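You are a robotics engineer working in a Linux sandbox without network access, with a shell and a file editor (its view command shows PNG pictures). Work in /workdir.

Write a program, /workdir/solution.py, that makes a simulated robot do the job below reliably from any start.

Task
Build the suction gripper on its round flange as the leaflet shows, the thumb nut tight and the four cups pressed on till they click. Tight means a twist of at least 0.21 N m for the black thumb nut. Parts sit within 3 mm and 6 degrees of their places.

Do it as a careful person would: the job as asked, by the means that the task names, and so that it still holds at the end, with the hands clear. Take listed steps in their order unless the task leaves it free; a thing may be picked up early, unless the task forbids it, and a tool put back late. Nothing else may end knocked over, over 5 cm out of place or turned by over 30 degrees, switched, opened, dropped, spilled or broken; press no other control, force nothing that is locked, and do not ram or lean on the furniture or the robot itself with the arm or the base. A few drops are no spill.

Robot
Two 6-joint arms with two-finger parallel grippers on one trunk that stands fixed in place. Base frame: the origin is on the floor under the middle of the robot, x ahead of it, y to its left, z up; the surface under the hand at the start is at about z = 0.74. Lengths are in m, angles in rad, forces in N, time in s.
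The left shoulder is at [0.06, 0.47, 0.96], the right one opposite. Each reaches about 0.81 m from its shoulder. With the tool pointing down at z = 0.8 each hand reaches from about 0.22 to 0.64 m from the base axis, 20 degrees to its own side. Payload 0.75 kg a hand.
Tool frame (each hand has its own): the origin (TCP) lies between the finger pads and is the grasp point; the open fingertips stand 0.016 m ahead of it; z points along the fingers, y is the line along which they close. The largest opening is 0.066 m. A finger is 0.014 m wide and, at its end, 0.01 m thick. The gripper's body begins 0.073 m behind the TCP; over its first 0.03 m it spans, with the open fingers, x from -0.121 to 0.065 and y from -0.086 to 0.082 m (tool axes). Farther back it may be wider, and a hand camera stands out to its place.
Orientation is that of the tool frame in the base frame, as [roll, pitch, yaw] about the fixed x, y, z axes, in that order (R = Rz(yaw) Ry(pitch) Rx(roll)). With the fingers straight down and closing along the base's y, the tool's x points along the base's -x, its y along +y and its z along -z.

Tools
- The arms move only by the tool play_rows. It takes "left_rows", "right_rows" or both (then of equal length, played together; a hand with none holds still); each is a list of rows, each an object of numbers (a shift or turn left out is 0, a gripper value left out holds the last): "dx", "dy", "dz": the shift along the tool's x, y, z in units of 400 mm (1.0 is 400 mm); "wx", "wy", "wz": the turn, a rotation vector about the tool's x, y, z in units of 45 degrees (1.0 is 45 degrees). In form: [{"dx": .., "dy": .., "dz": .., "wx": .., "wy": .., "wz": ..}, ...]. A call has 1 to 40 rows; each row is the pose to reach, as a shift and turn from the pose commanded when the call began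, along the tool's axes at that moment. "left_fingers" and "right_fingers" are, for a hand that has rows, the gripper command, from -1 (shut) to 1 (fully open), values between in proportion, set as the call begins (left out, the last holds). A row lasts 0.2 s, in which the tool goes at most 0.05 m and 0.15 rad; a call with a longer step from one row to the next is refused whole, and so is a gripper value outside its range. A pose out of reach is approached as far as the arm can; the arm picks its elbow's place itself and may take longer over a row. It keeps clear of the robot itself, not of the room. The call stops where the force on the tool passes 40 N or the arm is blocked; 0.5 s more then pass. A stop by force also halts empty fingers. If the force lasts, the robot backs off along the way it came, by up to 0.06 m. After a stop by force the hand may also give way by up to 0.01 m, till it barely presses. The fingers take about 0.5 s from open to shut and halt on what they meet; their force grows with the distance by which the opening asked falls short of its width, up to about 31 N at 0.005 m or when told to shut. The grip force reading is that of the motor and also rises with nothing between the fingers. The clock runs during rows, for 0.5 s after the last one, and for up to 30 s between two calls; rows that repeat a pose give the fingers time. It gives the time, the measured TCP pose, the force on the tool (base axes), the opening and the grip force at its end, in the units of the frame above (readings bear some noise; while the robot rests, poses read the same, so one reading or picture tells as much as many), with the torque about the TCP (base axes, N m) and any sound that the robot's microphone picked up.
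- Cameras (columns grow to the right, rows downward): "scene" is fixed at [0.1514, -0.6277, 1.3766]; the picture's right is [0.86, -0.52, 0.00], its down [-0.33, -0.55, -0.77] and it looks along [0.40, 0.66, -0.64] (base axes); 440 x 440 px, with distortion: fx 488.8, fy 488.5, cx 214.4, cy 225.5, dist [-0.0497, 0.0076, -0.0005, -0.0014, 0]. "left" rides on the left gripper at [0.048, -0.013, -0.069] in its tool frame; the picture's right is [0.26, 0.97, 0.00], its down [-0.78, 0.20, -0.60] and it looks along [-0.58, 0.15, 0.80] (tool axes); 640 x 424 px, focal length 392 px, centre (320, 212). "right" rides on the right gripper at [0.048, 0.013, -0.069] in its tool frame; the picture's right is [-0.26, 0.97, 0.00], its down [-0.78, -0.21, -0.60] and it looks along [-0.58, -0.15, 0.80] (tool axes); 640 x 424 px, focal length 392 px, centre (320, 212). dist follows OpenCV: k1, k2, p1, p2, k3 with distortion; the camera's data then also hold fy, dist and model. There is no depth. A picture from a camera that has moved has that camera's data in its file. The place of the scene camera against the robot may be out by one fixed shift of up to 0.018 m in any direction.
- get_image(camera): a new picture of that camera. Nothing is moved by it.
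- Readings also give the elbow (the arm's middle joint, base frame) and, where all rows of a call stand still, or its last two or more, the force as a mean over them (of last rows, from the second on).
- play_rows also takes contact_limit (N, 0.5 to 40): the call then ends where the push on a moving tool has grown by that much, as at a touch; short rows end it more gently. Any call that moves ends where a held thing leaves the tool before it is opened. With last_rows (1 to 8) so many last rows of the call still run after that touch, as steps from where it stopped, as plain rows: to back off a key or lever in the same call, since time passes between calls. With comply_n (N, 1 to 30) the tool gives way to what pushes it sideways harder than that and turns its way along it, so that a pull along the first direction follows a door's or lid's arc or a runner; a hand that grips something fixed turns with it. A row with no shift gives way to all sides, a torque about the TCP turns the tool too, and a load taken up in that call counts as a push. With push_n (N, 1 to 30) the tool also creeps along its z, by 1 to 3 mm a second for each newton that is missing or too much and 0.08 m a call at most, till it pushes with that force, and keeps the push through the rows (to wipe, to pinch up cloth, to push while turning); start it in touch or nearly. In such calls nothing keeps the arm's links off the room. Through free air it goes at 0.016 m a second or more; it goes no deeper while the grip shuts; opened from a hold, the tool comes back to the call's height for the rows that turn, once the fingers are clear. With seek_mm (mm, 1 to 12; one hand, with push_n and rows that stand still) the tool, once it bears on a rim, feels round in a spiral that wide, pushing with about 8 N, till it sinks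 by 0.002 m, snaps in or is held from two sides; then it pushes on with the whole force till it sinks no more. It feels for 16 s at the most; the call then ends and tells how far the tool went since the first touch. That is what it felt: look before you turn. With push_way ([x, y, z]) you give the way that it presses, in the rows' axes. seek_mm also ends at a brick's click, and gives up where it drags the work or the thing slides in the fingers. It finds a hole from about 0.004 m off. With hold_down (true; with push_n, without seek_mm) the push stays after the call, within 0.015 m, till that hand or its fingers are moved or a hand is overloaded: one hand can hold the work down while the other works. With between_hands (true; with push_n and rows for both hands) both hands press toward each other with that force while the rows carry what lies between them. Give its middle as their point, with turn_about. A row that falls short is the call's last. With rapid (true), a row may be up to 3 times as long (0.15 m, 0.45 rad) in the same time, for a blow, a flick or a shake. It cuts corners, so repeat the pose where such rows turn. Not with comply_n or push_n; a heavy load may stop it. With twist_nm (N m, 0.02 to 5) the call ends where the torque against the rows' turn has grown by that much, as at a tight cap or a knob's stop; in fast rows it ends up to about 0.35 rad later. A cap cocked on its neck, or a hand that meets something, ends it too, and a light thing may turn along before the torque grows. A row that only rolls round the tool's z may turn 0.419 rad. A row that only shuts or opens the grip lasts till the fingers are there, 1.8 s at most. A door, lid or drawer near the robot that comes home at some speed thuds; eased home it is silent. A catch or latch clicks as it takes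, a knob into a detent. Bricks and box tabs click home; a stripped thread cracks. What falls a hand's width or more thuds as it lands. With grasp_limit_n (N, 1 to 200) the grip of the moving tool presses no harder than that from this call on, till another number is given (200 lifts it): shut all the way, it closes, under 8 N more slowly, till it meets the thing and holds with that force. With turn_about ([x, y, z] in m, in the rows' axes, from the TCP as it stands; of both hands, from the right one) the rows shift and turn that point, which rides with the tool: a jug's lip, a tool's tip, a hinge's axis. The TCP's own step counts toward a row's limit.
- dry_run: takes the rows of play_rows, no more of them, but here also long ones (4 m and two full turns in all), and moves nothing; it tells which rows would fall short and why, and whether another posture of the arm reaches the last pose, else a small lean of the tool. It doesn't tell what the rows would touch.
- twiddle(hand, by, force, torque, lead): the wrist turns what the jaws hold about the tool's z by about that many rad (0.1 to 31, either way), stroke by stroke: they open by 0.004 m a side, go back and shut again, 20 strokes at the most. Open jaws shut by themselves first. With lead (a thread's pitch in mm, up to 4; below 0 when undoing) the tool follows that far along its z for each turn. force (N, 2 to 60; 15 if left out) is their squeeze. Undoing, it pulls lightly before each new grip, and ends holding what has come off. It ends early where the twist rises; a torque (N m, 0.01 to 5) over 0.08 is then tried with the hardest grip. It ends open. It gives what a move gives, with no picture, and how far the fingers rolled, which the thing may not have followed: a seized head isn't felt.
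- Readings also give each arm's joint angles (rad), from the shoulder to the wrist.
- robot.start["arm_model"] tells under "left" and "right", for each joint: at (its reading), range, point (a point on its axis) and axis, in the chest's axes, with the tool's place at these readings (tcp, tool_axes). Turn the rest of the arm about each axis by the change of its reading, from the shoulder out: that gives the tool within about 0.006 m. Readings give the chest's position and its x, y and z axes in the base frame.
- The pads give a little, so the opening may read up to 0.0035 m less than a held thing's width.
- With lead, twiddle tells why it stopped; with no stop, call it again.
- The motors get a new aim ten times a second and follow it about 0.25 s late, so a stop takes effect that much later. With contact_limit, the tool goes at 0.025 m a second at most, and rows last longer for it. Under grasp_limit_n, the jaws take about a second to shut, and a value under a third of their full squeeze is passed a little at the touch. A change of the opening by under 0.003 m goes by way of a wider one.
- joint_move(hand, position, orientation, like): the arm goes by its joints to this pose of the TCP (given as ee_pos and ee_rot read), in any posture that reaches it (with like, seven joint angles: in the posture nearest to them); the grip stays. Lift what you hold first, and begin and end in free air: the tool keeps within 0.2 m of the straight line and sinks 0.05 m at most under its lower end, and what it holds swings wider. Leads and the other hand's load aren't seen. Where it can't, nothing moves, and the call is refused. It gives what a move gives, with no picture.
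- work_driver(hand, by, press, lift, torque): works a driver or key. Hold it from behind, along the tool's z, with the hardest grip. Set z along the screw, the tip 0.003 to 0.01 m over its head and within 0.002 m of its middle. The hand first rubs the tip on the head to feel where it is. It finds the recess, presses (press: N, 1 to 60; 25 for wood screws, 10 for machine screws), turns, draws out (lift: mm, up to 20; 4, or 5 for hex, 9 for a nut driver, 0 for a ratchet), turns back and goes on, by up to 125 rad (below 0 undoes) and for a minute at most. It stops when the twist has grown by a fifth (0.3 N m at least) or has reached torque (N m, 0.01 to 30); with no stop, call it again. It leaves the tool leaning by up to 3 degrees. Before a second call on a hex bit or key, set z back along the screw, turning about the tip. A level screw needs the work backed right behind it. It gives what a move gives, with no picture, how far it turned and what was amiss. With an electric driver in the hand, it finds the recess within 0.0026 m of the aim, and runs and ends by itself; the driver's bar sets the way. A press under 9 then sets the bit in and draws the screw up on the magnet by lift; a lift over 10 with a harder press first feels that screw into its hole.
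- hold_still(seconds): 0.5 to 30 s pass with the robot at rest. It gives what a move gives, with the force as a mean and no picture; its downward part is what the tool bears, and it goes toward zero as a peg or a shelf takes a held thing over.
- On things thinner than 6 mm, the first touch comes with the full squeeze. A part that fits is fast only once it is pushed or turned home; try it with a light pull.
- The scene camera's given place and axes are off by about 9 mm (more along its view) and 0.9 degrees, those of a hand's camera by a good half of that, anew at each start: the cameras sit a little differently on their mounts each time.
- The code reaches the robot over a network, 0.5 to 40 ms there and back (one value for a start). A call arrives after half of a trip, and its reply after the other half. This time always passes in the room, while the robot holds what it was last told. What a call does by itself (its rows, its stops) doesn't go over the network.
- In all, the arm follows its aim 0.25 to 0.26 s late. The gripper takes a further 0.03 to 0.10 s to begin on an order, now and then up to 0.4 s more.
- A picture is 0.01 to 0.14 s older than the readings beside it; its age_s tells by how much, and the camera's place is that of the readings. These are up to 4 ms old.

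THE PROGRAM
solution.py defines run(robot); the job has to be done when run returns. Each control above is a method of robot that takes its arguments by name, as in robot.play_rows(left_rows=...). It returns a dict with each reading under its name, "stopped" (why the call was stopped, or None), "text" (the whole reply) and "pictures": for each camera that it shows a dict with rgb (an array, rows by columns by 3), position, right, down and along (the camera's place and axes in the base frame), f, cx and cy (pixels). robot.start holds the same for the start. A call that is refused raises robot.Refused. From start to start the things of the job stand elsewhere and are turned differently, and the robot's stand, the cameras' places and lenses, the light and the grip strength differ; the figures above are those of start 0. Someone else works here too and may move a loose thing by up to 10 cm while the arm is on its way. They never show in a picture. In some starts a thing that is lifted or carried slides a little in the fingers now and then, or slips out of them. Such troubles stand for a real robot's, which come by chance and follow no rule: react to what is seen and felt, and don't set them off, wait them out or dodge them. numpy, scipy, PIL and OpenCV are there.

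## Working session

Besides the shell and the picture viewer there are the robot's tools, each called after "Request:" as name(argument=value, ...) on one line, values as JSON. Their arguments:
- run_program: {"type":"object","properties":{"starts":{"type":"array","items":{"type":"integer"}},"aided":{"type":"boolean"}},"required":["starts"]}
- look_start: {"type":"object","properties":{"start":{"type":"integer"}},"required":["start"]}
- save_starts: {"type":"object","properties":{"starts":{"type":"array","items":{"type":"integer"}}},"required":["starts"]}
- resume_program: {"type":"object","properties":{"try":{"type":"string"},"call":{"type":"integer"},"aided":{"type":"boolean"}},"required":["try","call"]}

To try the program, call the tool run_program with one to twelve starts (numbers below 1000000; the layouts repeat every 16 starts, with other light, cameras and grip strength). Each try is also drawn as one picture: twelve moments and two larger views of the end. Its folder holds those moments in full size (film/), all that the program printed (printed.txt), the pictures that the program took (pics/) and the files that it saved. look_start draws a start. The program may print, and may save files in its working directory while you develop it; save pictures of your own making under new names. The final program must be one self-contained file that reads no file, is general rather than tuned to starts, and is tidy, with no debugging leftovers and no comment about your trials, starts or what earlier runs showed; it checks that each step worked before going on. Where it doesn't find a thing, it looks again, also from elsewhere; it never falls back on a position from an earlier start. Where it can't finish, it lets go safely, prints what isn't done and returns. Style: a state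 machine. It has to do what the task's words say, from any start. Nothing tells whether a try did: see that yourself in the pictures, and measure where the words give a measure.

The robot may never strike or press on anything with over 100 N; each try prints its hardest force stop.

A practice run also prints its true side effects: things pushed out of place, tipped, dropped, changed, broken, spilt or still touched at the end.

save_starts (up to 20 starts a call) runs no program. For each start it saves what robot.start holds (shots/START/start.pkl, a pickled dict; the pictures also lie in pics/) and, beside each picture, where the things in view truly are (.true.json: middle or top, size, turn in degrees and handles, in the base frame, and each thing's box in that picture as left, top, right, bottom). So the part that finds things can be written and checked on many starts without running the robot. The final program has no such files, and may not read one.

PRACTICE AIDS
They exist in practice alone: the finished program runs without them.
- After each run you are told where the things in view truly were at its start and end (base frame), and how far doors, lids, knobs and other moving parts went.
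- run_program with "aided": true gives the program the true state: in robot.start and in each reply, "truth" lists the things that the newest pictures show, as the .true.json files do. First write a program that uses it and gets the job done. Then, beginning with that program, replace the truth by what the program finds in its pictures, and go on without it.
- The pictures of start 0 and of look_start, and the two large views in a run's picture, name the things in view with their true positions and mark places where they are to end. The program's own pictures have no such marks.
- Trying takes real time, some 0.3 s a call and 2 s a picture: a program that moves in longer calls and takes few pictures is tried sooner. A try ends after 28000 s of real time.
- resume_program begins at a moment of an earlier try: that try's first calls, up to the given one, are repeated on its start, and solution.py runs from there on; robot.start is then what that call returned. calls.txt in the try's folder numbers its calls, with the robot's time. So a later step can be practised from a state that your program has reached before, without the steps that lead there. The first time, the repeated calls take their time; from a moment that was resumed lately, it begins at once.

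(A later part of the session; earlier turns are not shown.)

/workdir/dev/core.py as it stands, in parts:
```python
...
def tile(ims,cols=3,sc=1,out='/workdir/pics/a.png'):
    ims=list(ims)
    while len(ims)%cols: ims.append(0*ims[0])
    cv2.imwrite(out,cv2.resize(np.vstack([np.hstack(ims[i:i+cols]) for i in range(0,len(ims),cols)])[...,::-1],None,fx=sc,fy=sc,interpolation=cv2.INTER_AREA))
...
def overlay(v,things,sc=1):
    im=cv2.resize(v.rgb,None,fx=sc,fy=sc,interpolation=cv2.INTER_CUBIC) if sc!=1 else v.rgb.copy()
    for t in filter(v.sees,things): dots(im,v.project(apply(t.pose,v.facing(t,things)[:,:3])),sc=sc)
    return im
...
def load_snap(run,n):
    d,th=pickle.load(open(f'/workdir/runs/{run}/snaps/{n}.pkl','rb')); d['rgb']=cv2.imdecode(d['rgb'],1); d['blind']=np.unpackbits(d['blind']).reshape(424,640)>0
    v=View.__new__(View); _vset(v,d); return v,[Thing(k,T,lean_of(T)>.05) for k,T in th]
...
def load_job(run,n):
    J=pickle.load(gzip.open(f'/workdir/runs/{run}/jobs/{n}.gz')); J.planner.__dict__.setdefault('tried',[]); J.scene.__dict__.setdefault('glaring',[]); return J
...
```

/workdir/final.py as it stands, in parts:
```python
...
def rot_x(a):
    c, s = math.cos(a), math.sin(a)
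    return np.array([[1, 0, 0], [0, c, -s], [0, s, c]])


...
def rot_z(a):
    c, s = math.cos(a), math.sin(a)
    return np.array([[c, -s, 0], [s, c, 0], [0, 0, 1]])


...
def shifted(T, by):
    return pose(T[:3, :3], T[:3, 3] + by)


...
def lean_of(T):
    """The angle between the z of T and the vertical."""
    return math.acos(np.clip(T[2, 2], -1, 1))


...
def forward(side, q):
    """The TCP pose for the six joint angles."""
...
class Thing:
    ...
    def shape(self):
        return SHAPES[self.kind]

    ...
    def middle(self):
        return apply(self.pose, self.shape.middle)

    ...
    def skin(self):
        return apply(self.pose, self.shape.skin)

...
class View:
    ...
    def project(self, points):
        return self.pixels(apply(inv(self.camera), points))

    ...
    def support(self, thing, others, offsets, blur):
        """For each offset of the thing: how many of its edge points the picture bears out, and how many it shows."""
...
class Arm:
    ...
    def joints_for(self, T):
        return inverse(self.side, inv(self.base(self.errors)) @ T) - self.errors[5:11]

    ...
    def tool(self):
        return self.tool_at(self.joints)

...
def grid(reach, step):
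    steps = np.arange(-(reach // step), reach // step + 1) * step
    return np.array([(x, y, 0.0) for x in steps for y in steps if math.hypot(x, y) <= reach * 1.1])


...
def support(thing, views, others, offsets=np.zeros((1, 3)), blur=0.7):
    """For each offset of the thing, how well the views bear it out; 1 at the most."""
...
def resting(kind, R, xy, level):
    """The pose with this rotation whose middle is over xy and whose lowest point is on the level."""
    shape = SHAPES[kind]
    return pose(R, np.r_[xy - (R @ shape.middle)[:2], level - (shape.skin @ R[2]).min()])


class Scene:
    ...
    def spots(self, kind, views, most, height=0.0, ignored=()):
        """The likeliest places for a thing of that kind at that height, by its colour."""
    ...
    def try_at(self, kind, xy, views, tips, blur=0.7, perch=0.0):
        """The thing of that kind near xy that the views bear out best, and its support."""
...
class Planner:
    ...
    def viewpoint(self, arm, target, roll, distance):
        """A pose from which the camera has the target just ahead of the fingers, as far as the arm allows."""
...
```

```bash
cd /workdir; cat dev/lg.sh dev/br.sh dev/odd.sh dev/snaps.py; grep -n -A14 Traceback runs/029_start125/log.txt | head -50
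```

```text
#!/bin/bash
# brief log: lg.sh RUN [width]
grep -v -E "snap|refit|   down|in hand|== (lift|grasp|approach|align|insert|release|aim|choose|set_down|screw)|seen True|flange True|  height|roll True|  shut|set down True|so far|^   (board|flange|frame|gasket|cup|rest|nut|washer|pin) " /workdir/runs/$1/log.txt | sed -E 's/ M \[[^]]* +([-0-9.]+) *\]/ Mz \1/; s/the (left|right) tool went since the first touch/went/; s/([0-9]\.[0-9]{2})[0-9]+/\1/g; s/stopped in row [0-9]+ \((left|right) hand\)//; s/; the commanded pose is now the measured one//; s/ +/ /g; s/ Mz [-0-9.]+ w ([0-9.]+) g [0-9]+/ w\1/; s/array//' | cut -c1-${2:-120}
#!/bin/bash
# briefest log
/workdir/dev/lg.sh $1 ${2:-130} | grep -v -E "step 0|heave|== hover|== judge| off | work |^ *$|== drag" | sed -E 's/np.float64//g; s/ F \[[^]]* (-?[0-9.]+) ?\] w/ fz \1 w/' | awk '/^ step/{s=s" "$2; next} {if(s){print "   stalls"s; s=""}; print}'
#!/bin/bash
# only what is out of the ordinary
for d in /workdir/runs/$1_start*; do r=$(basename $d); echo "#### $r $(grep -o 'heard: [a-z ]*' $d/replies.txt | sort | uniq -c | tr -s ' \n' ' ')"
/workdir/dev/br.sh $r 140 | grep -v -E "CHECK \[\('(pin|gasket|frame|washer|cup)', \(-?[01]\.[0-9]\)\)|CHECK \[\('nut', \(7|errand none|== (survey|finish|inspect|leave|tighten)|aside|stalls 1( 2)?$|drag \[" | awk '/^ errand/{e=$0; n=1; if($0~/cost [1-9][0-9]/){print; n=0}; next} /TIGHT/{printf "%s\n",$0; next} {if(n){print e; n=0}; print}'; done
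from core import *
import sys
sel=[load_snap(sys.argv[1],int(k)) for k in sys.argv[2].split(',')]
raw=len(sys.argv)>5
tile([v.rgb if raw else overlay(v,t) for v,t in sel],int(sys.argv[3]),float(sys.argv[4]) if len(sys.argv)>4 else .8)
316:Traceback (most recent call last):
317-  File "/workdir/src/k_job.py", line 47, in run
318-    state = state()
319-  File "/workdir/src/k_job.py", line 213, in find
320-    views = self.look_at(np.r_[self.last_seen[:2], TABLE])
321-  File "/workdir/src/k_job.py", line 134, in look_at
322-    self.travel(arm, self.planner.viewpoint(arm, target, deg(roll), distance),
323-    ~~~~~~~~~~~^^^^^^^^^^^^^^^^^^^^^^^^^^^^^^^^^^^^^^^^^^^^^^^^^^^^^^^^^^^^^^^
324-                None if self.hold is not None else WIDEST)
325-                ^^^^^^^^^^^^^^^^^^^^^^^^^^^^^^^^^^^^^^^^^^
326-  File "/workdir/src/k_job.py", line 101, in travel
327-    return self.fly(arm, T, opening)
328-           ~~~~~~~~^^^^^^^^^^^^^^^^^
329-  File "/workdir/src/k_job.py", line 86, in fly
330-    arrived = arm.move(*self.planner.way(arm, T, clearance + (25 if arm.load else 0)), opening=opening)
--
354:Traceback (most recent call last):
355-  File "/workdir/src/k_job.py", line 47, in run
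356-    state = state()
357-  File "/workdir/src/k_job.py", line 635, in finish
358-    self.park(arm)
359-    ~~~~~~~~~^^^^^
360-  File "/workdir/src/k_job.py", line 95, in park
361-    self.fly(arm, T)
362-    ~~~~~~~~^^^^^^^^
363-  File "/workdir/src/k_job.py", line 86, in fly
364-    arrived = arm.move(*self.planner.way(arm, T, clearance + (25 if arm.load else 0)), opening=opening)
365-  File "/workdir/src/f_arm.py", line 168, in move
366-    return self.heave(path[1:]) if self.load else self.follow(path[1:], **options)
367-                                                  ~~~~~~~~~~~^^^^^^^^^^^^^^^^^^^^^
368-  File "/workdir/src/f_arm.py", line 157, in follow
--
388:Traceback (most recent call last):
389-  File "/workdir/src/k_job.py", line 47, in run
390-    state = state()
391-  File "/workdir/src/k_job.py", line 635, in finish
392-    self.park(arm)
393-    ~~~~~~~~~^^^^^
394-  File "/workdir/src/k_job.py", line 95, in park
395-    self.fly(arm, T)
396-    ~~~~~~~~^^^^^^^^
397-  File "/workdir/src/k_job.py", line 86, in fly
398-    arrived = arm.move(*self.planner.way(arm, T, clearance + (25 if arm.load else 0)), opening=opening)
399-  File "/workdir/src/f_arm.py", line 168, in move
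400-    return self.heave(path[1:]) if self.load else self.follow(path[1:], **options)
401-                                                  ~~~~~~~~~~~^^^^^^^^^^^^^^^^^^^^^
402-  File "/workdir/src/f_arm.py", line 157, in follow
--
422:Traceback (most recent call last):
423-  File "/workdir/src/k_job.py", line 47, in run
```

```bash
cd /workdir; grep -v -E '^    (down|refit|height|so far)|^  step|heave|snap [0-9]' runs/029_start125/log.txt | cut -c1-170 | awk '/Traceback/{c++} c<2' | head -150
```

```text
== survey 0 t 0
   board [ 452.8 -246.   748.6] lean 0
   flange [461.4 -12.8 776.8] lean 0
   frame [496.1 162.5 757.8] lean 0
   gasket [353.2  12.3 742.1] lean 0
   cup [ 461.6 -309.2  761.7] lean 0
   cup [564.8 -29.8 753.7] lean 0
   cup [ 601.6 -247.9  753.6] lean 0
   cup [ 577.2 -336.2  753.7] lean 0
   rest [382.1 147.6 746.8] lean 0
   nut [ 314.1 -288.8  747.6] lean 0
   washer [496.  -93.1 742.1] lean 0
   pin [585.3 -98.7 755.2] lean 0
   pin [368.5 -76.6 755. ] lean 0
== choose 31 t 71
     [snap job 0]
  errand l flange (461,-12) cost 17.4 take 3.5 lean 30 open 16 slant 29 -> [385. 240.] 0
== approach 31 t 71
  seen True [0.2 0.8 0.2] sup 0.80
  seen True [ 0.1 -0.2  0.2] sup 0.64
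== grasp 36 t 101
  shut [ 1.   0.3 -2. ] F [ 1.7 -1.4  0.9] M [ 0.28  0.31 -0.12] w 39.7 g 33
== drag 41 t 107
  drag [-5.822 49.66   0.   ] 573.7915419549496
== lift 48 t 114
  in hand [-0.87   0.017 -2.026 -0.     0.001  0.001] w 39.7
== aim 54 t 118
== set_down 54 t 118
  in hand [-0.848  0.017 -2.013 -0.     0.001  0.   ] w 39.7
== leave 114 t 173
  set down True [-0.2 -0.3  0. ] sup 0.79
== choose 119 t 178
     [snap job 1]
  errand l pin    (368,-76) cost 3.0 take 2.0 lean 22 open 16 slant 22 -> seat
== approach 119 t 178
  seen True [ 0.4  0.5 -0. ] sup 0.46
  seen True [ 0.  -0.3  0.1] sup 0.51
== grasp 123 t 188
  shut [1.4 1.  1.6] F [-2.2  2.4 -0.5] M [-0.02  0.    0.02] w 6.6 g 33
== lift 128 t 194
  in hand [ 1.808  0.025  0.756  0.002 -0.012 -0.001] w 6.6
== aim 131 t 196
== align 131 t 196
  FORCED DROP pin [361. 138. 846.]
  flight stopped None F [ 1.7 -3.2 -1.3] M [-0.08 -0.08 -0.02] w 0.0 g 26
== recover 134 t 204
  slipped F [ 1.7 -3.2 -1.3] M [-0.08 -0.08 -0.02] w 0.0 g 26
== find 138 t 209
    on flange pin [419. 278. 753.] 0.61
   found pin [419.1 277.7 752.8] lean 89
== choose 144 t 225
     [snap job 2]
  errand r pin    (585,-98) cost 7.2 take 2.4 lean 29 open 16 slant 29 -> [295. -30.] 0
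== approach 144 t 225
  seen True [ 0.6 -0.3 -0. ] sup 0.48
  seen True [-0.2  0.2 -0. ] sup 0.53
== grasp 150 t 269
  shut [0.6 0.7 0.8] F [ 2.   0.5 -0.1] M [0.02 0.04 0.01] w 6.3 g 33
== lift 155 t 274
  in hand [-0.765 -0.076  0.697  0.002  0.011  0.001] w 6.3
== aim 158 t 277
== set_down 158 t 277
  in hand [-0.722 -0.103  0.725  0.004  0.012  0.002] w 6.3
== leave 167 t 294
  set down True [-0.3 -0.7  0. ] sup 0.64
== choose 172 t 299
     [snap job 3]
  errand l pin    (295,-30) cost 0.5 take 0.4 lean 7 open 16 slant 7 -> seat
== approach 172 t 299
  seen True [-0.6 -0.   0. ] sup 0.48
  seen True [0.1 0.1 0.1] sup 0.50
== grasp 177 t 312
  shut [0.1 0.9 0.8] F [-0.6 -0.6  0.1] M [-0.01 -0.03 -0.01] w 6.5 g 34
== lift 182 t 318
  in hand [-0.2    0.021  0.67   0.002  0.003 -0.   ] w 6.5
== aim 185 t 321
== align 185 t 321
  in hand [-0.259  0.062  0.852 -0.001 -0.003  0.   ] w 6.5
  flange True [-0.706  0.331  0.167 -0.003] sup 0.88
  in hand [-0.274  0.03   0.947 -0.001  0.01   0.   ] w 6.5
  flange True [0.189 0.158 0.13  0.   ] sup 0.83
== hover 189 t 328
== insert 193 t 332
== judge 200 t 341
  in hand [-0.138  0.005  0.944 -0.     0.051  0.   ] w 6.5
  flange True [ 0.025 -0.192  0.074 -0.005] sup 0.73
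  off [-0.7 -0.8  1.4]
== release 201 t 341
  work [ 0.515 -0.8   -0.33   0.   ] sup 0.83
  CHECK [('pin', np.float64(0.4))]
== choose 211 t 362
     [snap job 4]
  errand l flange (386,237) cost 21.2 take 0.1 lean 0 open 16 slant 0 -> [365. 240.] 0
== approach 211 t 362
  seen True [-0.2  0.7  0.2] sup 0.78
  seen True [0.1 0.3 0.3] sup 0.78
== grasp 215 t 395
  shut [-0.2 -0.8 -0.3] F [-2.1  0.4  0.2] M [-0.02 -0.18 -0.05] w 39.6 g 33
== drag 220 t 401
  drag [0. 0. 0.] 398.2431061224882
== lift 220 t 401
  in hand [-0.511 -0.032 -0.739  0.    -0.003  0.001] w 39.6
== aim 226 t 406
== set_down 226 t 406
  in hand [-0.412 -0.03  -0.949 -0.001  0.001  0.001] w 39.6
== leave 256 t 433
  set down True [-0.1 -0.3  0.2] sup 0.79
== choose 261 t 438
     [snap job 5]
  errand l pin    (419,277) cost 16.8 take 8.3 lean 40 open 6 slant 52 -> seat
== approach 261 t 438
  seen False [0. 0. 0.] sup 0.05
== find 264 t 451
Traceback (most recent call last):
  File "/workdir/src/k_job.py", line 47, in run
    state = state()
  File "/workdir/src/k_job.py", line 213, in find
    views = self.look_at(np.r_[self.last_seen[:2], TABLE])
  File "/workdir/src/k_job.py", line 134, in look_at
    self.travel(arm, self.planner.viewpoint(arm, target, deg(roll), distance),
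    ~~~~~~~~~~~^^^^^^^^^^^^^^^^^^^^^^^^^^^^^^^^^^^^^^^^^^^^^^^^^^^^^^^^^^^^^^^
  File "/workdir/src/k_job.py", line 101, in travel
    return self.fly(arm, T, opening)
           ~~~~~~~~^^^^^^^^^^^^^^^^^
  File "/workdir/src/k_job.py", line 86, in fly
    arrived = arm.move(*self.planner.way(arm, T, clearance + (25 if arm.load else 0)), opening=opening)
  File "/workdir/src/f_arm.py", line 168, in move
  File "/workdir/src/f_arm.py", line 157, in follow
    if not self.play(aims + aims[-1:], **options):
           ~~~~~~~~~^^^^^^^^^^^^^^^^^^^^^^^^^^^^^
  File "/workdir/dev/core.py", line 140, in play
    if job.hold is None or arm is not job.arm or job.thing.kind not in kinds: left[0]=None; return plain(arm,path,opening,**o)
                                                                                                   ~~~~~^^^^^^^^^^^^^^^^^^^^^^
  File "/workdir/src/f_arm.py", line 112, in play
    self.reply = self.listen(self.robot.play_rows(**{self.side + "_rows": rows}, **options))
                             ~~~~~~~~~~~~~~~~~~~~^^^^^^^^^^^^^^^^^^^^^^^^^^^^^^^^^^^^^^^^^^
  File "/workdir/dev/core.py", line 61, in call
    r=getattr(s.r,k)(**kw); s.n+=1; s.last=r; s.t=r.get('t',s.t)
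Refused: row 1 steps farther than a row can; nothing moved

== choose 267 t 454
== finish 267 t 454
```

```bash
cd /workdir; grep -A1 -E '^# (26[0-9]) ' runs/029_start125/replies.txt | cut -c1-600; tail -5 runs/029_start125/calls.txt | cut -c1-400; ls runs/029_start125
```

```text
# 260 play_rows {'left_rows': 4}
   t: 438.4 | left_ft_force: [-0.8, -0.1, -3.2] | left_gripper_width: 0.0558 | right_ft_force: [0.1, -0.3, 0.1] | right_gripper_width: 0.0235
# 261 get_image {'camera': 'left'}
# 262 play_rows {'left_rows': 29, 'left_fingers': -0.5818181818181818}
   t: 449.6 | left_ft_force: [-6.1, 2.4, -0.7] | left_gripper_width: 0.0137 | right_ft_force: [0.0, 0.2, -0.6] | right_gripper_width: 0.0235
# 263 play_rows {'left_rows': 6, 'left_fingers': -0.5818181818181818}
   t: 451.3 | left_ft_force: [1.7, -1.1, 1.2] | left_gripper_width: 0.0137 | right_ft_force: [-0.6, -0.1, -0.6] | right_gripper_width: 0.0235
# 264 get_image {'camera': 'left'}
# 265 play_rows {'left_rows': 28, 'left_fingers': 1.0}
   t: 452.7 | left_ft_force: [2.4, -1.2, -1.8] | left_gripper_width: 0.0659 | left hand out of reach, approached as far as the arm can: row 3 (row 3: joint 5 at its end (1 is at the shoulder); short by 0.013 m and 0.0 rad) | right_ft_force: [0.4, -0.6, -1.0] | right_gripper_width: 0.0235
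# 266 play_rows {'left_rows': 16, 'left_fingers': 1.0}
   t: 453.6 | left_ft_force: [7.4, -3.5, -2.0] | left_gripper_width: 0.0659 | left hand out of reach, approached as far as the arm can: row 2 (row 2: joint 5 at its end (1 is at the shoulder); short by 0.003 m and 0.052 rad) | right_ft_force: [0.4, 0.0, -0.4] | right_gripper_width: 0.0235
# 267 get_image {'camera': 'left'}
263 451.3 s play_rows
264 451.3 s get_image
265 452.7 s play_rows
266 453.6 s play_rows
267 453.6 s get_image
calls.txt
film
film.png
jobs
log.txt
pics
printed.txt
replies.txt
snaps
solution.py
```

```bash
cd /workdir/dev; export OMP_NUM_THREADS=1 OPENBLAS_NUM_THREADS=1; cat > /tmp/a.py <<'E'
from core import *
J=load_job('029_start125',6)
for s,a in J.arms.items():
    print(s,a.aim,a.joints,a.reply[s+'_joint angles'],gap(forward(s,a.aim),forward(s,a.joints)),a.tool[:3,3], a.reply['text'][:900])
E
PYTHONPATH=. python3 /tmp/a.py
```

```text
Traceback (most recent call last):
  File "/tmp/a.py", line 1, in <module>
    from core import *
  File "/workdir/dev/core.py", line 2, in <module>
    for _f in sorted(glob.glob('/workdir/src/[a-y]_*.py')): exec(compile(open(_f).read(),_f,'exec'),globals())
                                                            ~~~~^^^^^^^^^^^^^^^^^^^^^^^^^^^^^^^^^^^^^^^^^^^^^^
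  File "/workdir/src/a_math.py", line 14, in <module>
    import cv2
ModuleNotFoundError: No module named 'cv2'
```

```bash
cd /workdir/dev; echo $PYTHONPATH; export OMP_NUM_THREADS=1 OPENBLAS_NUM_THREADS=1; cp /tmp/a.py _a.py; python3 _a.py
```

```text
  File "/workdir/dev/_a.py", line 2, in <module>
    J=load_job('029_start125',6)
  File "/workdir/dev/core.py", line 133, in load_job
    J=pickle.load(gzip.open(f'/workdir/runs/{run}/jobs/{n}.gz')); J.planner.__dict__.setdefault('tried',[]); J.scene.__dict__.setdefault('glaring',[]); return J
                  ~~~~~~~~~^^^^^^^^^^^^^^^^^^^^^^^^^^^^^^^^^^^^
    binary_file = GzipFile(filename, gz_mode, compresslevel)
    fileobj = self.myfileobj = builtins.open(filename, mode or 'rb')
                               ~~~~~~~~~~~~~^^^^^^^^^^^^^^^^^^^^^^^^
FileNotFoundError: [Errno 2] No such file or directory: '/workdir/runs/029_start125/jobs/6.gz'
```

```bash
cd /workdir/dev; export OMP_NUM_THREADS=1 OPENBLAS_NUM_THREADS=1; cat > _a.py <<'E'
from core import *
J=load_job('029_start125',5)
v,th=load_snap('029_start125',max(int(f.split('/')[-1][:-4]) for f in glob.glob('/workdir/runs/029_start125/snaps/*.pkl')))
a=J.arms['left']; print(v.joints, v.tool)
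tgt=np.array([419,277,740.])
a.reply=dict(a.reply)
T=forward('left',v.joints); a.reply['left_ee_pos']=T[:3,3]/1000; a.reply['left_ee_rot']=[math.atan2(T[2, 1], T[2, 2]), -math.asin(T[2, 0]), math.atan2(T[1, 0], T[0, 0])]
for roll in (-70,0,70):
    G=J.planner.viewpoint(a,tgt,deg(roll),270); print(roll,G[:3,3],a.joints_for(G))
    if roll==-70:
        for W in J.planner.way(a,G,70): print('  ',W[:3,3],a.joints_for(W))
E
python3 _a.py; cat /workdir/runs/029_start125/printed.txt
```

```text
[-0.477  1.107  0.728 -0.018  2.05  -2.749] [[  0.446  -0.677  -0.586 462.657]
 [ -0.665  -0.688   0.29  254.281]
 [ -0.599   0.26   -0.757 812.422]
 [  0.      0.      0.      1.   ]]
-70 [458.393 327.2   929.58 ] [-0.352  0.447  1.408  0.033  1.578  1.36 ]
   [462.657 254.281 884.184] [-0.477  1.016  0.665 -0.019  2.203 -2.752]
   [444.04  263.998 884.184] [-0.477  0.893  0.905 -0.018  2.087 -2.75 ]
   [458.393 327.2   929.58 ] [-0.352  0.447  1.408  0.033  1.578  1.36 ]
   [458.393 327.2   929.58 ] [-0.352  0.447  1.408  0.033  1.578  1.36 ]
   [458.393 327.2   929.58 ] [-0.352  0.447  1.408  0.033  1.578  1.36 ]
0 [392.967 274.32  938.311] [-0.519  0.318  1.581 -0.009  1.536 -0.022]
70 [417.582 194.977 922.435] [-0.632  0.549  1.262 -0.038  1.622 -1.355]
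Not done: pin, gasket, frame, washer, nut, cup, cup, cup, cup (a part is nowhere to be seen).
```

```bash
cd /workdir; for r in 125 117 127 112; do echo "#### $r"; grep -E "FORCED|== find|on flange|found|gone|snap [0-9]|errand|set down|seen False" runs/029_start$r/log.txt | awk '/snap/{gsub(/[^0-9]/,""); if(f) s=s" "$0; next} {if(s)print "     snaps"s; s=""; f=($0~/found|== find|on flange|seen False|set down False|gone/); print}' | cut -c1-130 | head -42; done
```

```text
#### 125
  errand l flange (461,-12) cost 17.4 take 3.5 lean 30 open 16 slant 29 -> [385. 240.] 0
  set down True [-0.2 -0.3  0. ] sup 0.79
  errand l pin    (368,-76) cost 3.0 take 2.0 lean 22 open 16 slant 22 -> seat
  FORCED DROP pin [361. 138. 846.]
== find 138 t 209
    on flange pin [419. 278. 753.] 0.61
   found pin [419.1 277.7 752.8] lean 89
     snaps 8 9 10
  errand r pin    (585,-98) cost 7.2 take 2.4 lean 29 open 16 slant 29 -> [295. -30.] 0
  set down True [-0.3 -0.7  0. ] sup 0.64
  errand l pin    (295,-30) cost 0.5 take 0.4 lean 7 open 16 slant 7 -> seat
  errand l flange (386,237) cost 21.2 take 0.1 lean 0 open 16 slant 0 -> [365. 240.] 0
  set down True [-0.1 -0.3  0.2] sup 0.79
  errand l pin    (419,277) cost 16.8 take 8.3 lean 40 open 6 slant 52 -> seat
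  seen False [0. 0. 0.] sup 0.05
     snaps 30
== find 264 t 451
#### 117
  errand r flange (517,-56) cost 11.1 take 2.6 lean 22 open 16 slant 22 -> [305.  10.] 0
  set down True [ 0.3 -0.2  0. ] sup 0.85
  errand r pin    (368,-60) cost 0.3 take 0.2 lean 0 open 16 slant 0 -> seat
  FORCED DROP pin [332. -33. 846.]
== find 119 t 199
    on flange pin [299.  11. 757.] 0.61
    on flange pin [308. -23. 756.] 0.55
    on flange pin [293.  32. 756.] 0.55
    on flange pin [283.  28. 753.] 0.55
    on flange pin [306. -16. 757.] 0.54
    on flange pin [321. -17. 753.] 0.52
    on flange pin [295. -15. 753.] 0.50
    on flange pin [301.   0. 759.] 0.46
    on flange pin [295.  28. 755.] 0.46
    on flange pin [298. -26. 752.] 0.44
    on flange pin [338.  -8. 752.] 0.43
    on flange pin [331.  29. 751.] 0.42
     snaps 14 15 16
== find 125 t 214
    on flange pin [288.  14. 755.] 0.65
    on flange pin [296. -15. 753.] 0.64
    on flange pin [284.  28. 752.] 0.63
    on flange pin [320. -17. 756.] 0.58
    on flange pin [300.   9. 761.] 0.57
    on flange pin [321. -12. 753.] 0.53
    on flange pin [310. -24. 752.] 0.52
    on flange pin [299.  16. 750.] 0.47
    on flange pin [320. -10. 754.] 0.47
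    on flange pin [292.  43. 754.] 0.47
    on flange pin [316.   8. 754.] 0.44
    on flange pin [323. -21. 755.] 0.44
    on flange pin [313.  23. 756.] 0.44
     snaps 17 18 19 20 21 22 23 24 25 26 27 28 29 30
== find 155 t 312
    on flange pin [315.  37. 753.] 0.62
    on flange pin [307.  37. 754.] 0.56
    on flange pin [287. -19. 754.] 0.55
    on flange pin [298.  44. 754.] 0.55
    on flange pin [287. -17. 754.] 0.55
    on flange pin [276.  22. 754.] 0.53
    on flange pin [287. -17. 754.] 0.53
    on flange pin [298.  45. 756.] 0.52
#### 127
  errand l flange (556,66) cost 17.4 take 2.2 lean 30 open 15 slant 29 -> [405. 330.] 0
  FORCED DROP flange [497. 150. 810.]
== find_base 65 t 132
     snaps 3 4 5
  errand l flange (494,153) cost 11.8 take 4.4 lean 0 open 6 slant 0 -> [405. 330.] 0
  set down True [ 0.2 -0.   0.1] sup 0.86
  errand l pin    (273,136) cost 0.1 take 0.1 lean 0 open 16 slant 0 -> seat
  FORCED DROP pin [275. 141. 824.]
== find 150 t 230
   gone nut
   found nut [449.8 219.3 747.5] lean 0
   found pin [285.7 123.2 742.8] lean 90
     snaps 14 15 16
  errand l pin    (423,112) cost 0.2 take 0.2 lean 0 open 16 slant 0 -> seat
  errand l pin    (285,123) cost 10.4 take 0.0 lean 0 open 0 slant 0 -> shove [-10. -39.   0.]
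== find 215 t 337
   found pin [270.8 105.2 742.9] lean 91
     snaps 29 30 31
  errand r pin    (270,105) cost 23.5 take 6.8 lean 30 open 16 slant 59 -> [295.  50.] 90
  set down True [ 0.2  1.3 -0.5] sup 0.54
== find 247 t 396
     snaps 37 38 39
== find 254 t 417
    on flange pin [392. 360. 754.] 0.62
    on flange pin [391. 361. 754.] 0.61
    on flange pin [394. 359. 754.] 0.55
    on flange pin [435. 349. 753.] 0.54
    on flange pin [435. 326. 754.] 0.52
    on flange pin [380. 321. 757.] 0.50
    on flange pin [432. 314. 752.] 0.50
    on flange pin [438. 349. 752.] 0.48
    on flange pin [402. 360. 754.] 0.47
    on flange pin [428. 353. 753.] 0.47
    on flange pin [391. 350. 781.] 0.46
    on flange pin [375. 343. 754.] 0.43
     snaps 40 41 42 43 44 45 46 47 48 49 50 51 52 53
== find 283 t 490
    on flange pin [390. 349. 781.] 0.64
    on flange pin [382. 318. 754.] 0.62
    on flange pin [381. 323. 758.] 0.61
    on flange pin [390. 349. 781.] 0.51
    on flange pin [417. 338. 754.] 0.48
#### 112
  errand l flange (467,48) cost 13.9 take 2.2 lean 22 open 16 slant 22 -> [455. 130.] 0
  set down True [-0.3  0.2  0.1] sup 0.87
  errand l pin    (368,154) cost 0.1 take 0.1 lean 0 open 16 slant 0 -> seat
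  FORCED DROP pin [387. 154. 851.]
== find 99 t 168
   found pin [371.7 140.1 742.8] lean 95
     snaps 8 9 10
  errand r pin    (424,-285) cost 3.3 take 0.2 lean 7 open 16 slant 7 -> [325.  20.] 0
  set down True [-0.1  0.3  0. ] sup 0.67
  errand l pin    (325,20) cost 0.3 take 0.2 lean 0 open 16 slant 0 -> seat
  errand l pin    (371,140) cost 14.3 take 0.4 lean 4 open 16 slant 90 -> [305.  70.] 90
  set down True [ 2.2 -2.  -0.1] sup 0.58
== find 197 t 325
    on flange pin [438. 152. 755.] 0.61
    on flange pin [466. 151. 785.] 0.58
   found pin [466.3 150.6 784.7] lean 100
     snaps 30 31 32
  errand l flange (454,128) cost 16.2 take 0.3 lean 0 open 16 slant 0 -> [315. 300.] 0
  set down True [ 0.3 -0.  -0. ] sup 0.79
  errand l pin    (466,150) cost 7.9 take 5.2 lean 49 open 16 slant 29 -> seat
  seen False [0. 0. 0.] sup -0.00
     snaps 38
== find 265 t 442
    on flange pin [344. 297. 755.] 0.62
    on flange pin [340. 288. 755.] 0.52
    on flange pin [344. 299. 790.] 0.52
    on flange pin [351. 297. 757.] 0.48
    on flange pin [340. 278. 787.] 0.46
    on flange pin [340. 310. 786.] 0.44
     snaps 39 40 41
== find 271 t 457
    on flange pin [339. 273. 754.] 0.55
    on flange pin [293. 297. 755.] 0.54
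    on flange pin [294. 313. 752.] 0.52
    on flange pin [285. 319. 750.] 0.48
    on flange pin [293. 316. 753.] 0.43
    on flange pin [330. 271. 755.] 0.43
     snaps 42 43 44 45 46 47 48 49 50 51 52 53 54 55
== find 300 t 533
    on flange pin [344. 291. 755.] 0.62
    on flange pin [271. 305. 756.] 0.61
   found pin [271.1 305.2 756. ] lean 84
```

```bash
cd /workdir/dev; export OMP_NUM_THREADS=1 OPENBLAS_NUM_THREADS=1; cat > _a.py <<'E'
from core import *
S=[('029_start125',(8,9,10)),('029_start117',(14,15,16)),('029_start127',(37,38,39)),('029_start112',(30,31,32))]
tile([load_snap(r,n)[0].rgb for r,ns in S for n in ns],3,0.85)
E
python3 _a.py
```

```text
(no output)
```

View /workdir/pics/a.png

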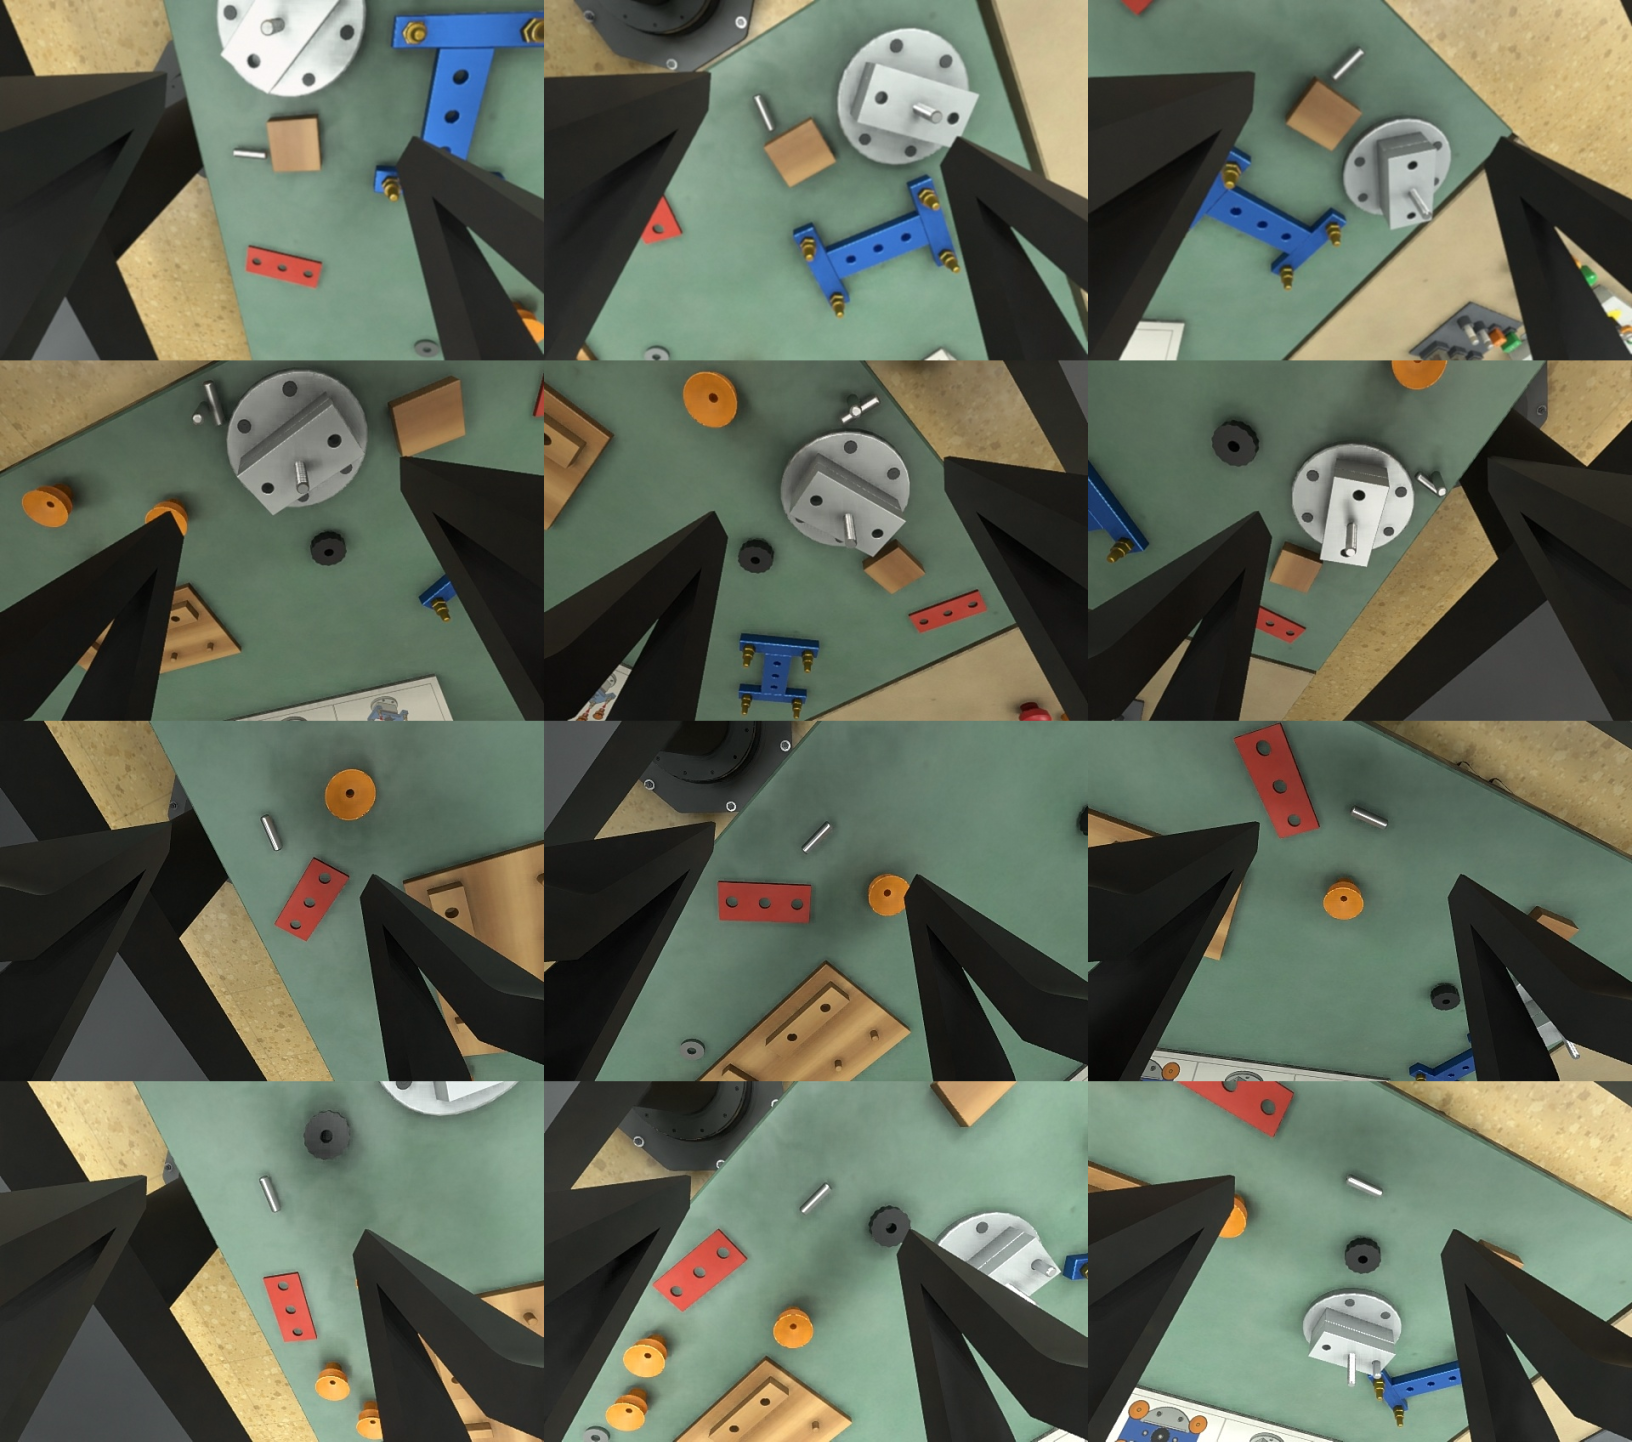

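```bash
cd /workdir/dev; export OMP_NUM_THREADS=1 OPENBLAS_NUM_THREADS=1; cat > q1.py <<'E'
from core import *
import sys
def case(run,ns,job=0):
    J=load_job(run,job); V=[load_snap(run,n)[0] for n in ns]; S=J.scene; S.things=load_snap(run,ns[0])[1]
    return S,V
if __name__=='__main__':
  for r,ns,at in [('029_start125',(8,9,10),(334,142)),('029_start117',(14,15,16),(256,-38)),('029_start127',(37,38,39),(291,50)),('029_start112',(30,31,32),(303,63))]:
    S,V=case(r,ns); S.things=[t for t in S.things if not(t.kind=='pin' and t.tipped)]
    print(r,[t.middle.round() for t in S.all('pin')])
    sp=S.spots('pin',V,6); print(np.array(sp).tolist())
    for xy in sp[:3]+[np.array(at,float)]:
        t0=time.time(); a,sa=S.try_at('pin',xy,V,(0,)); b,sb=S.try_at('pin',xy,V,(90,65))
        print('  ',xy,'up %.2f'%sa,a.middle.round(1),'tip %.2f'%sb,b.middle.round(1),'%.0f'%math.degrees(lean_of(b.pose)),'low %.1f'%b.skin[:,2].min(),'%.1fs'%(time.time()-t0))
E
python3 q1.py
```

```text
029_start125 [array([585., -99., 755.])]
[[350.0, 138.0], [332.0, 142.0], [360.0, 152.0], [630.0, 126.0], [620.0, 124.0], [616.0, 134.0]]
   [350. 138.] up 0.03 [353.8 138.6 755. ] tip 0.31 [346.5 141.3 749. ] 70 low 740.6 0.9s
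   [332. 142.] up -0.02 [327.4 143.9 755. ] tip 0.32 [338.6 137.7 743.5] 81 low 737.3 0.4s
   [360. 152.] up 0.06 [363.2 156.2 755. ] tip 0.30 [366.7 154.3 751.8] 82 low 745.9 0.6s
   [334. 142.] up -0.02 [330.7 143.8 755. ] tip 0.48 [340.4 139.3 739.8] 88 low 735.5 0.6s
029_start117 [array([255., -39., 755.])]
[[246.0, -30.0], [264.0, -34.0], [612.0, -194.0], [628.0, -202.0], [616.0, -180.0], [608.0, 56.0]]
   [246. -30.] up -0.01 [239.6 -26.6 755. ] tip 0.32 [250.5 -26.9 742.3] 93 low 737.6 1.0s
   [264. -34.] up 0.10 [267.6 -30.9 755. ] tip 0.19 [265.4 -36.1 743.3] 97 low 737.6 0.7s
   [ 612. -194.] up 0.02 [ 619.1 -196.5  755. ] tip 0.04 [ 616.8 -194.   749.5] 65 low 740.0 0.2s
   [256. -38.] up 0.65 [254.8 -39.9 755. ] tip 0.45 [255.2 -33.  741.1] 90 low 737.0 0.4s
029_start127 [array([434., 323., 783.])]
[[296.0, 58.0], [296.0, 44.0], [598.0, 212.0], [612.0, 222.0], [602.0, 202.0], [616.0, 212.0]]
   [296.  58.] up -0.01 [295.4  62.  755. ] tip 0.51 [295.9  50.6 741.5] 89 low 737.4 0.6s
   [296.  44.] up -0.04 [292.8  39.3 755. ] tip 0.51 [296.   50.  741.3] 88 low 736.9 0.3s
   [598. 212.] up 0.01 [607.1 221.2 755. ] tip 0.02 [601.2 207.2 749.5] 65 low 740.0 0.1s
   [291.  50.] up -0.06 [286.7  53.2 755. ] tip 0.53 [295.9  50.2 741.5] 91 low 737.4 0.3s
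029_start112 [array([454., 156., 783.])]
[[306.0, 60.0], [306.0, 76.0], [630.0, 180.0], [614.0, -50.0], [628.0, -52.0], [632.0, 170.0]]
   [306.  60.] up -0.05 [303.3  55.4 755. ] tip 0.42 [305.7  66.9 743.7] 89 low 739.5 0.4s
   [306.  76.] up -0.04 [302.6  79.4 755. ] tip 0.49 [305.6  68.6 744.1] 89 low 739.9 0.3s
   [630. 180.] up 0.01 [639.5 180.2 755. ] tip 0.06 [634.8 176.8 749.5] 65 low 740.0 0.1s
   [303.  63.] up -0.06 [303.4  58.1 755. ] tip 0.49 [305.6  68.2 744. ] 92 low 739.6 0.3s
```

```bash
cd /workdir/dev; export OMP_NUM_THREADS=1 OPENBLAS_NUM_THREADS=1; cat > q2.py <<'E'
from q1 import *
def crop(v,things,p,half=32,sc=4,over=True):
    u=v.project(np.array(p)); im=overlay(v,things,sc) if over else cv2.resize(v.rgb,None,fx=sc,fy=sc,interpolation=cv2.INTER_CUBIC)
    im=np.pad(im,((800,800),(800,800),(0,0))); x,y=(np.clip(u,-100,700)*sc).astype(int)+800
    return im[y-half*sc:y+half*sc,x-half*sc:x+half*sc]
if __name__=='__main__':
  ims=[]
  for r,ns,at in [('029_start125',(8,9,10),(337,140)),('029_start117',(14,15,16),(255,-31)),('029_start127',(37,38,39),(296,50)),('029_start112',(30,31,32),(305,68))]:
    S,V=case(r,ns); S.things=[t for t in S.things if not(t.kind=='pin' and t.tipped)]
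    res=[]
    for turn in np.arange(0,math.pi,deg(10)):
        g=Thing('pin',resting('pin',rot_z(turn)@rot_x(deg(90)),np.array(at,float),TABLE),True)
        off=grid(12,1.5); sc=support(g,V,S.things,off,2.0); g.pose=shifted(g.pose,off[sc.argmax()]); s0=sc.max()
        fit(g,V,S.things,STANDING,pivot=g.shape.middle); res.append((support(g,V,S.things)[0],s0,g))
    res.sort(key=lambda e:-e[0]); print(r,[('%.2f %.2f'%e[:2],e[2].middle.round(1).tolist()) for e in res[:3]])
    g=res[0][2]
    for v in V: ims+=[crop(v,[g],g.middle,over=False),crop(v,[g],g.middle)]
  tile(ims,6,1)
E
python3 q2.py
```

```text
029_start125 [('0.46 0.46', [341.1, 141.0, 743.8]), ('0.43 0.40', [341.9, 142.3, 744.0]), ('0.43 0.39', [340.8, 140.3, 743.9])]
029_start117 [('0.45 0.42', [255.0, -32.5, 743.9]), ('0.39 0.36', [255.2, -32.4, 743.9]), ('0.36 0.35', [255.3, -32.6, 743.9])]
029_start127 [('0.54 0.43', [295.2, 50.2, 743.9]), ('0.46 0.35', [294.3, 50.4, 743.9]), ('0.45 0.38', [294.5, 50.2, 743.9])]
029_start112 [('0.51 0.43', [305.7, 68.3, 743.9]), ('0.48 0.38', [306.4, 68.5, 743.9]), ('0.42 0.36', [304.9, 68.4, 743.9])]
```

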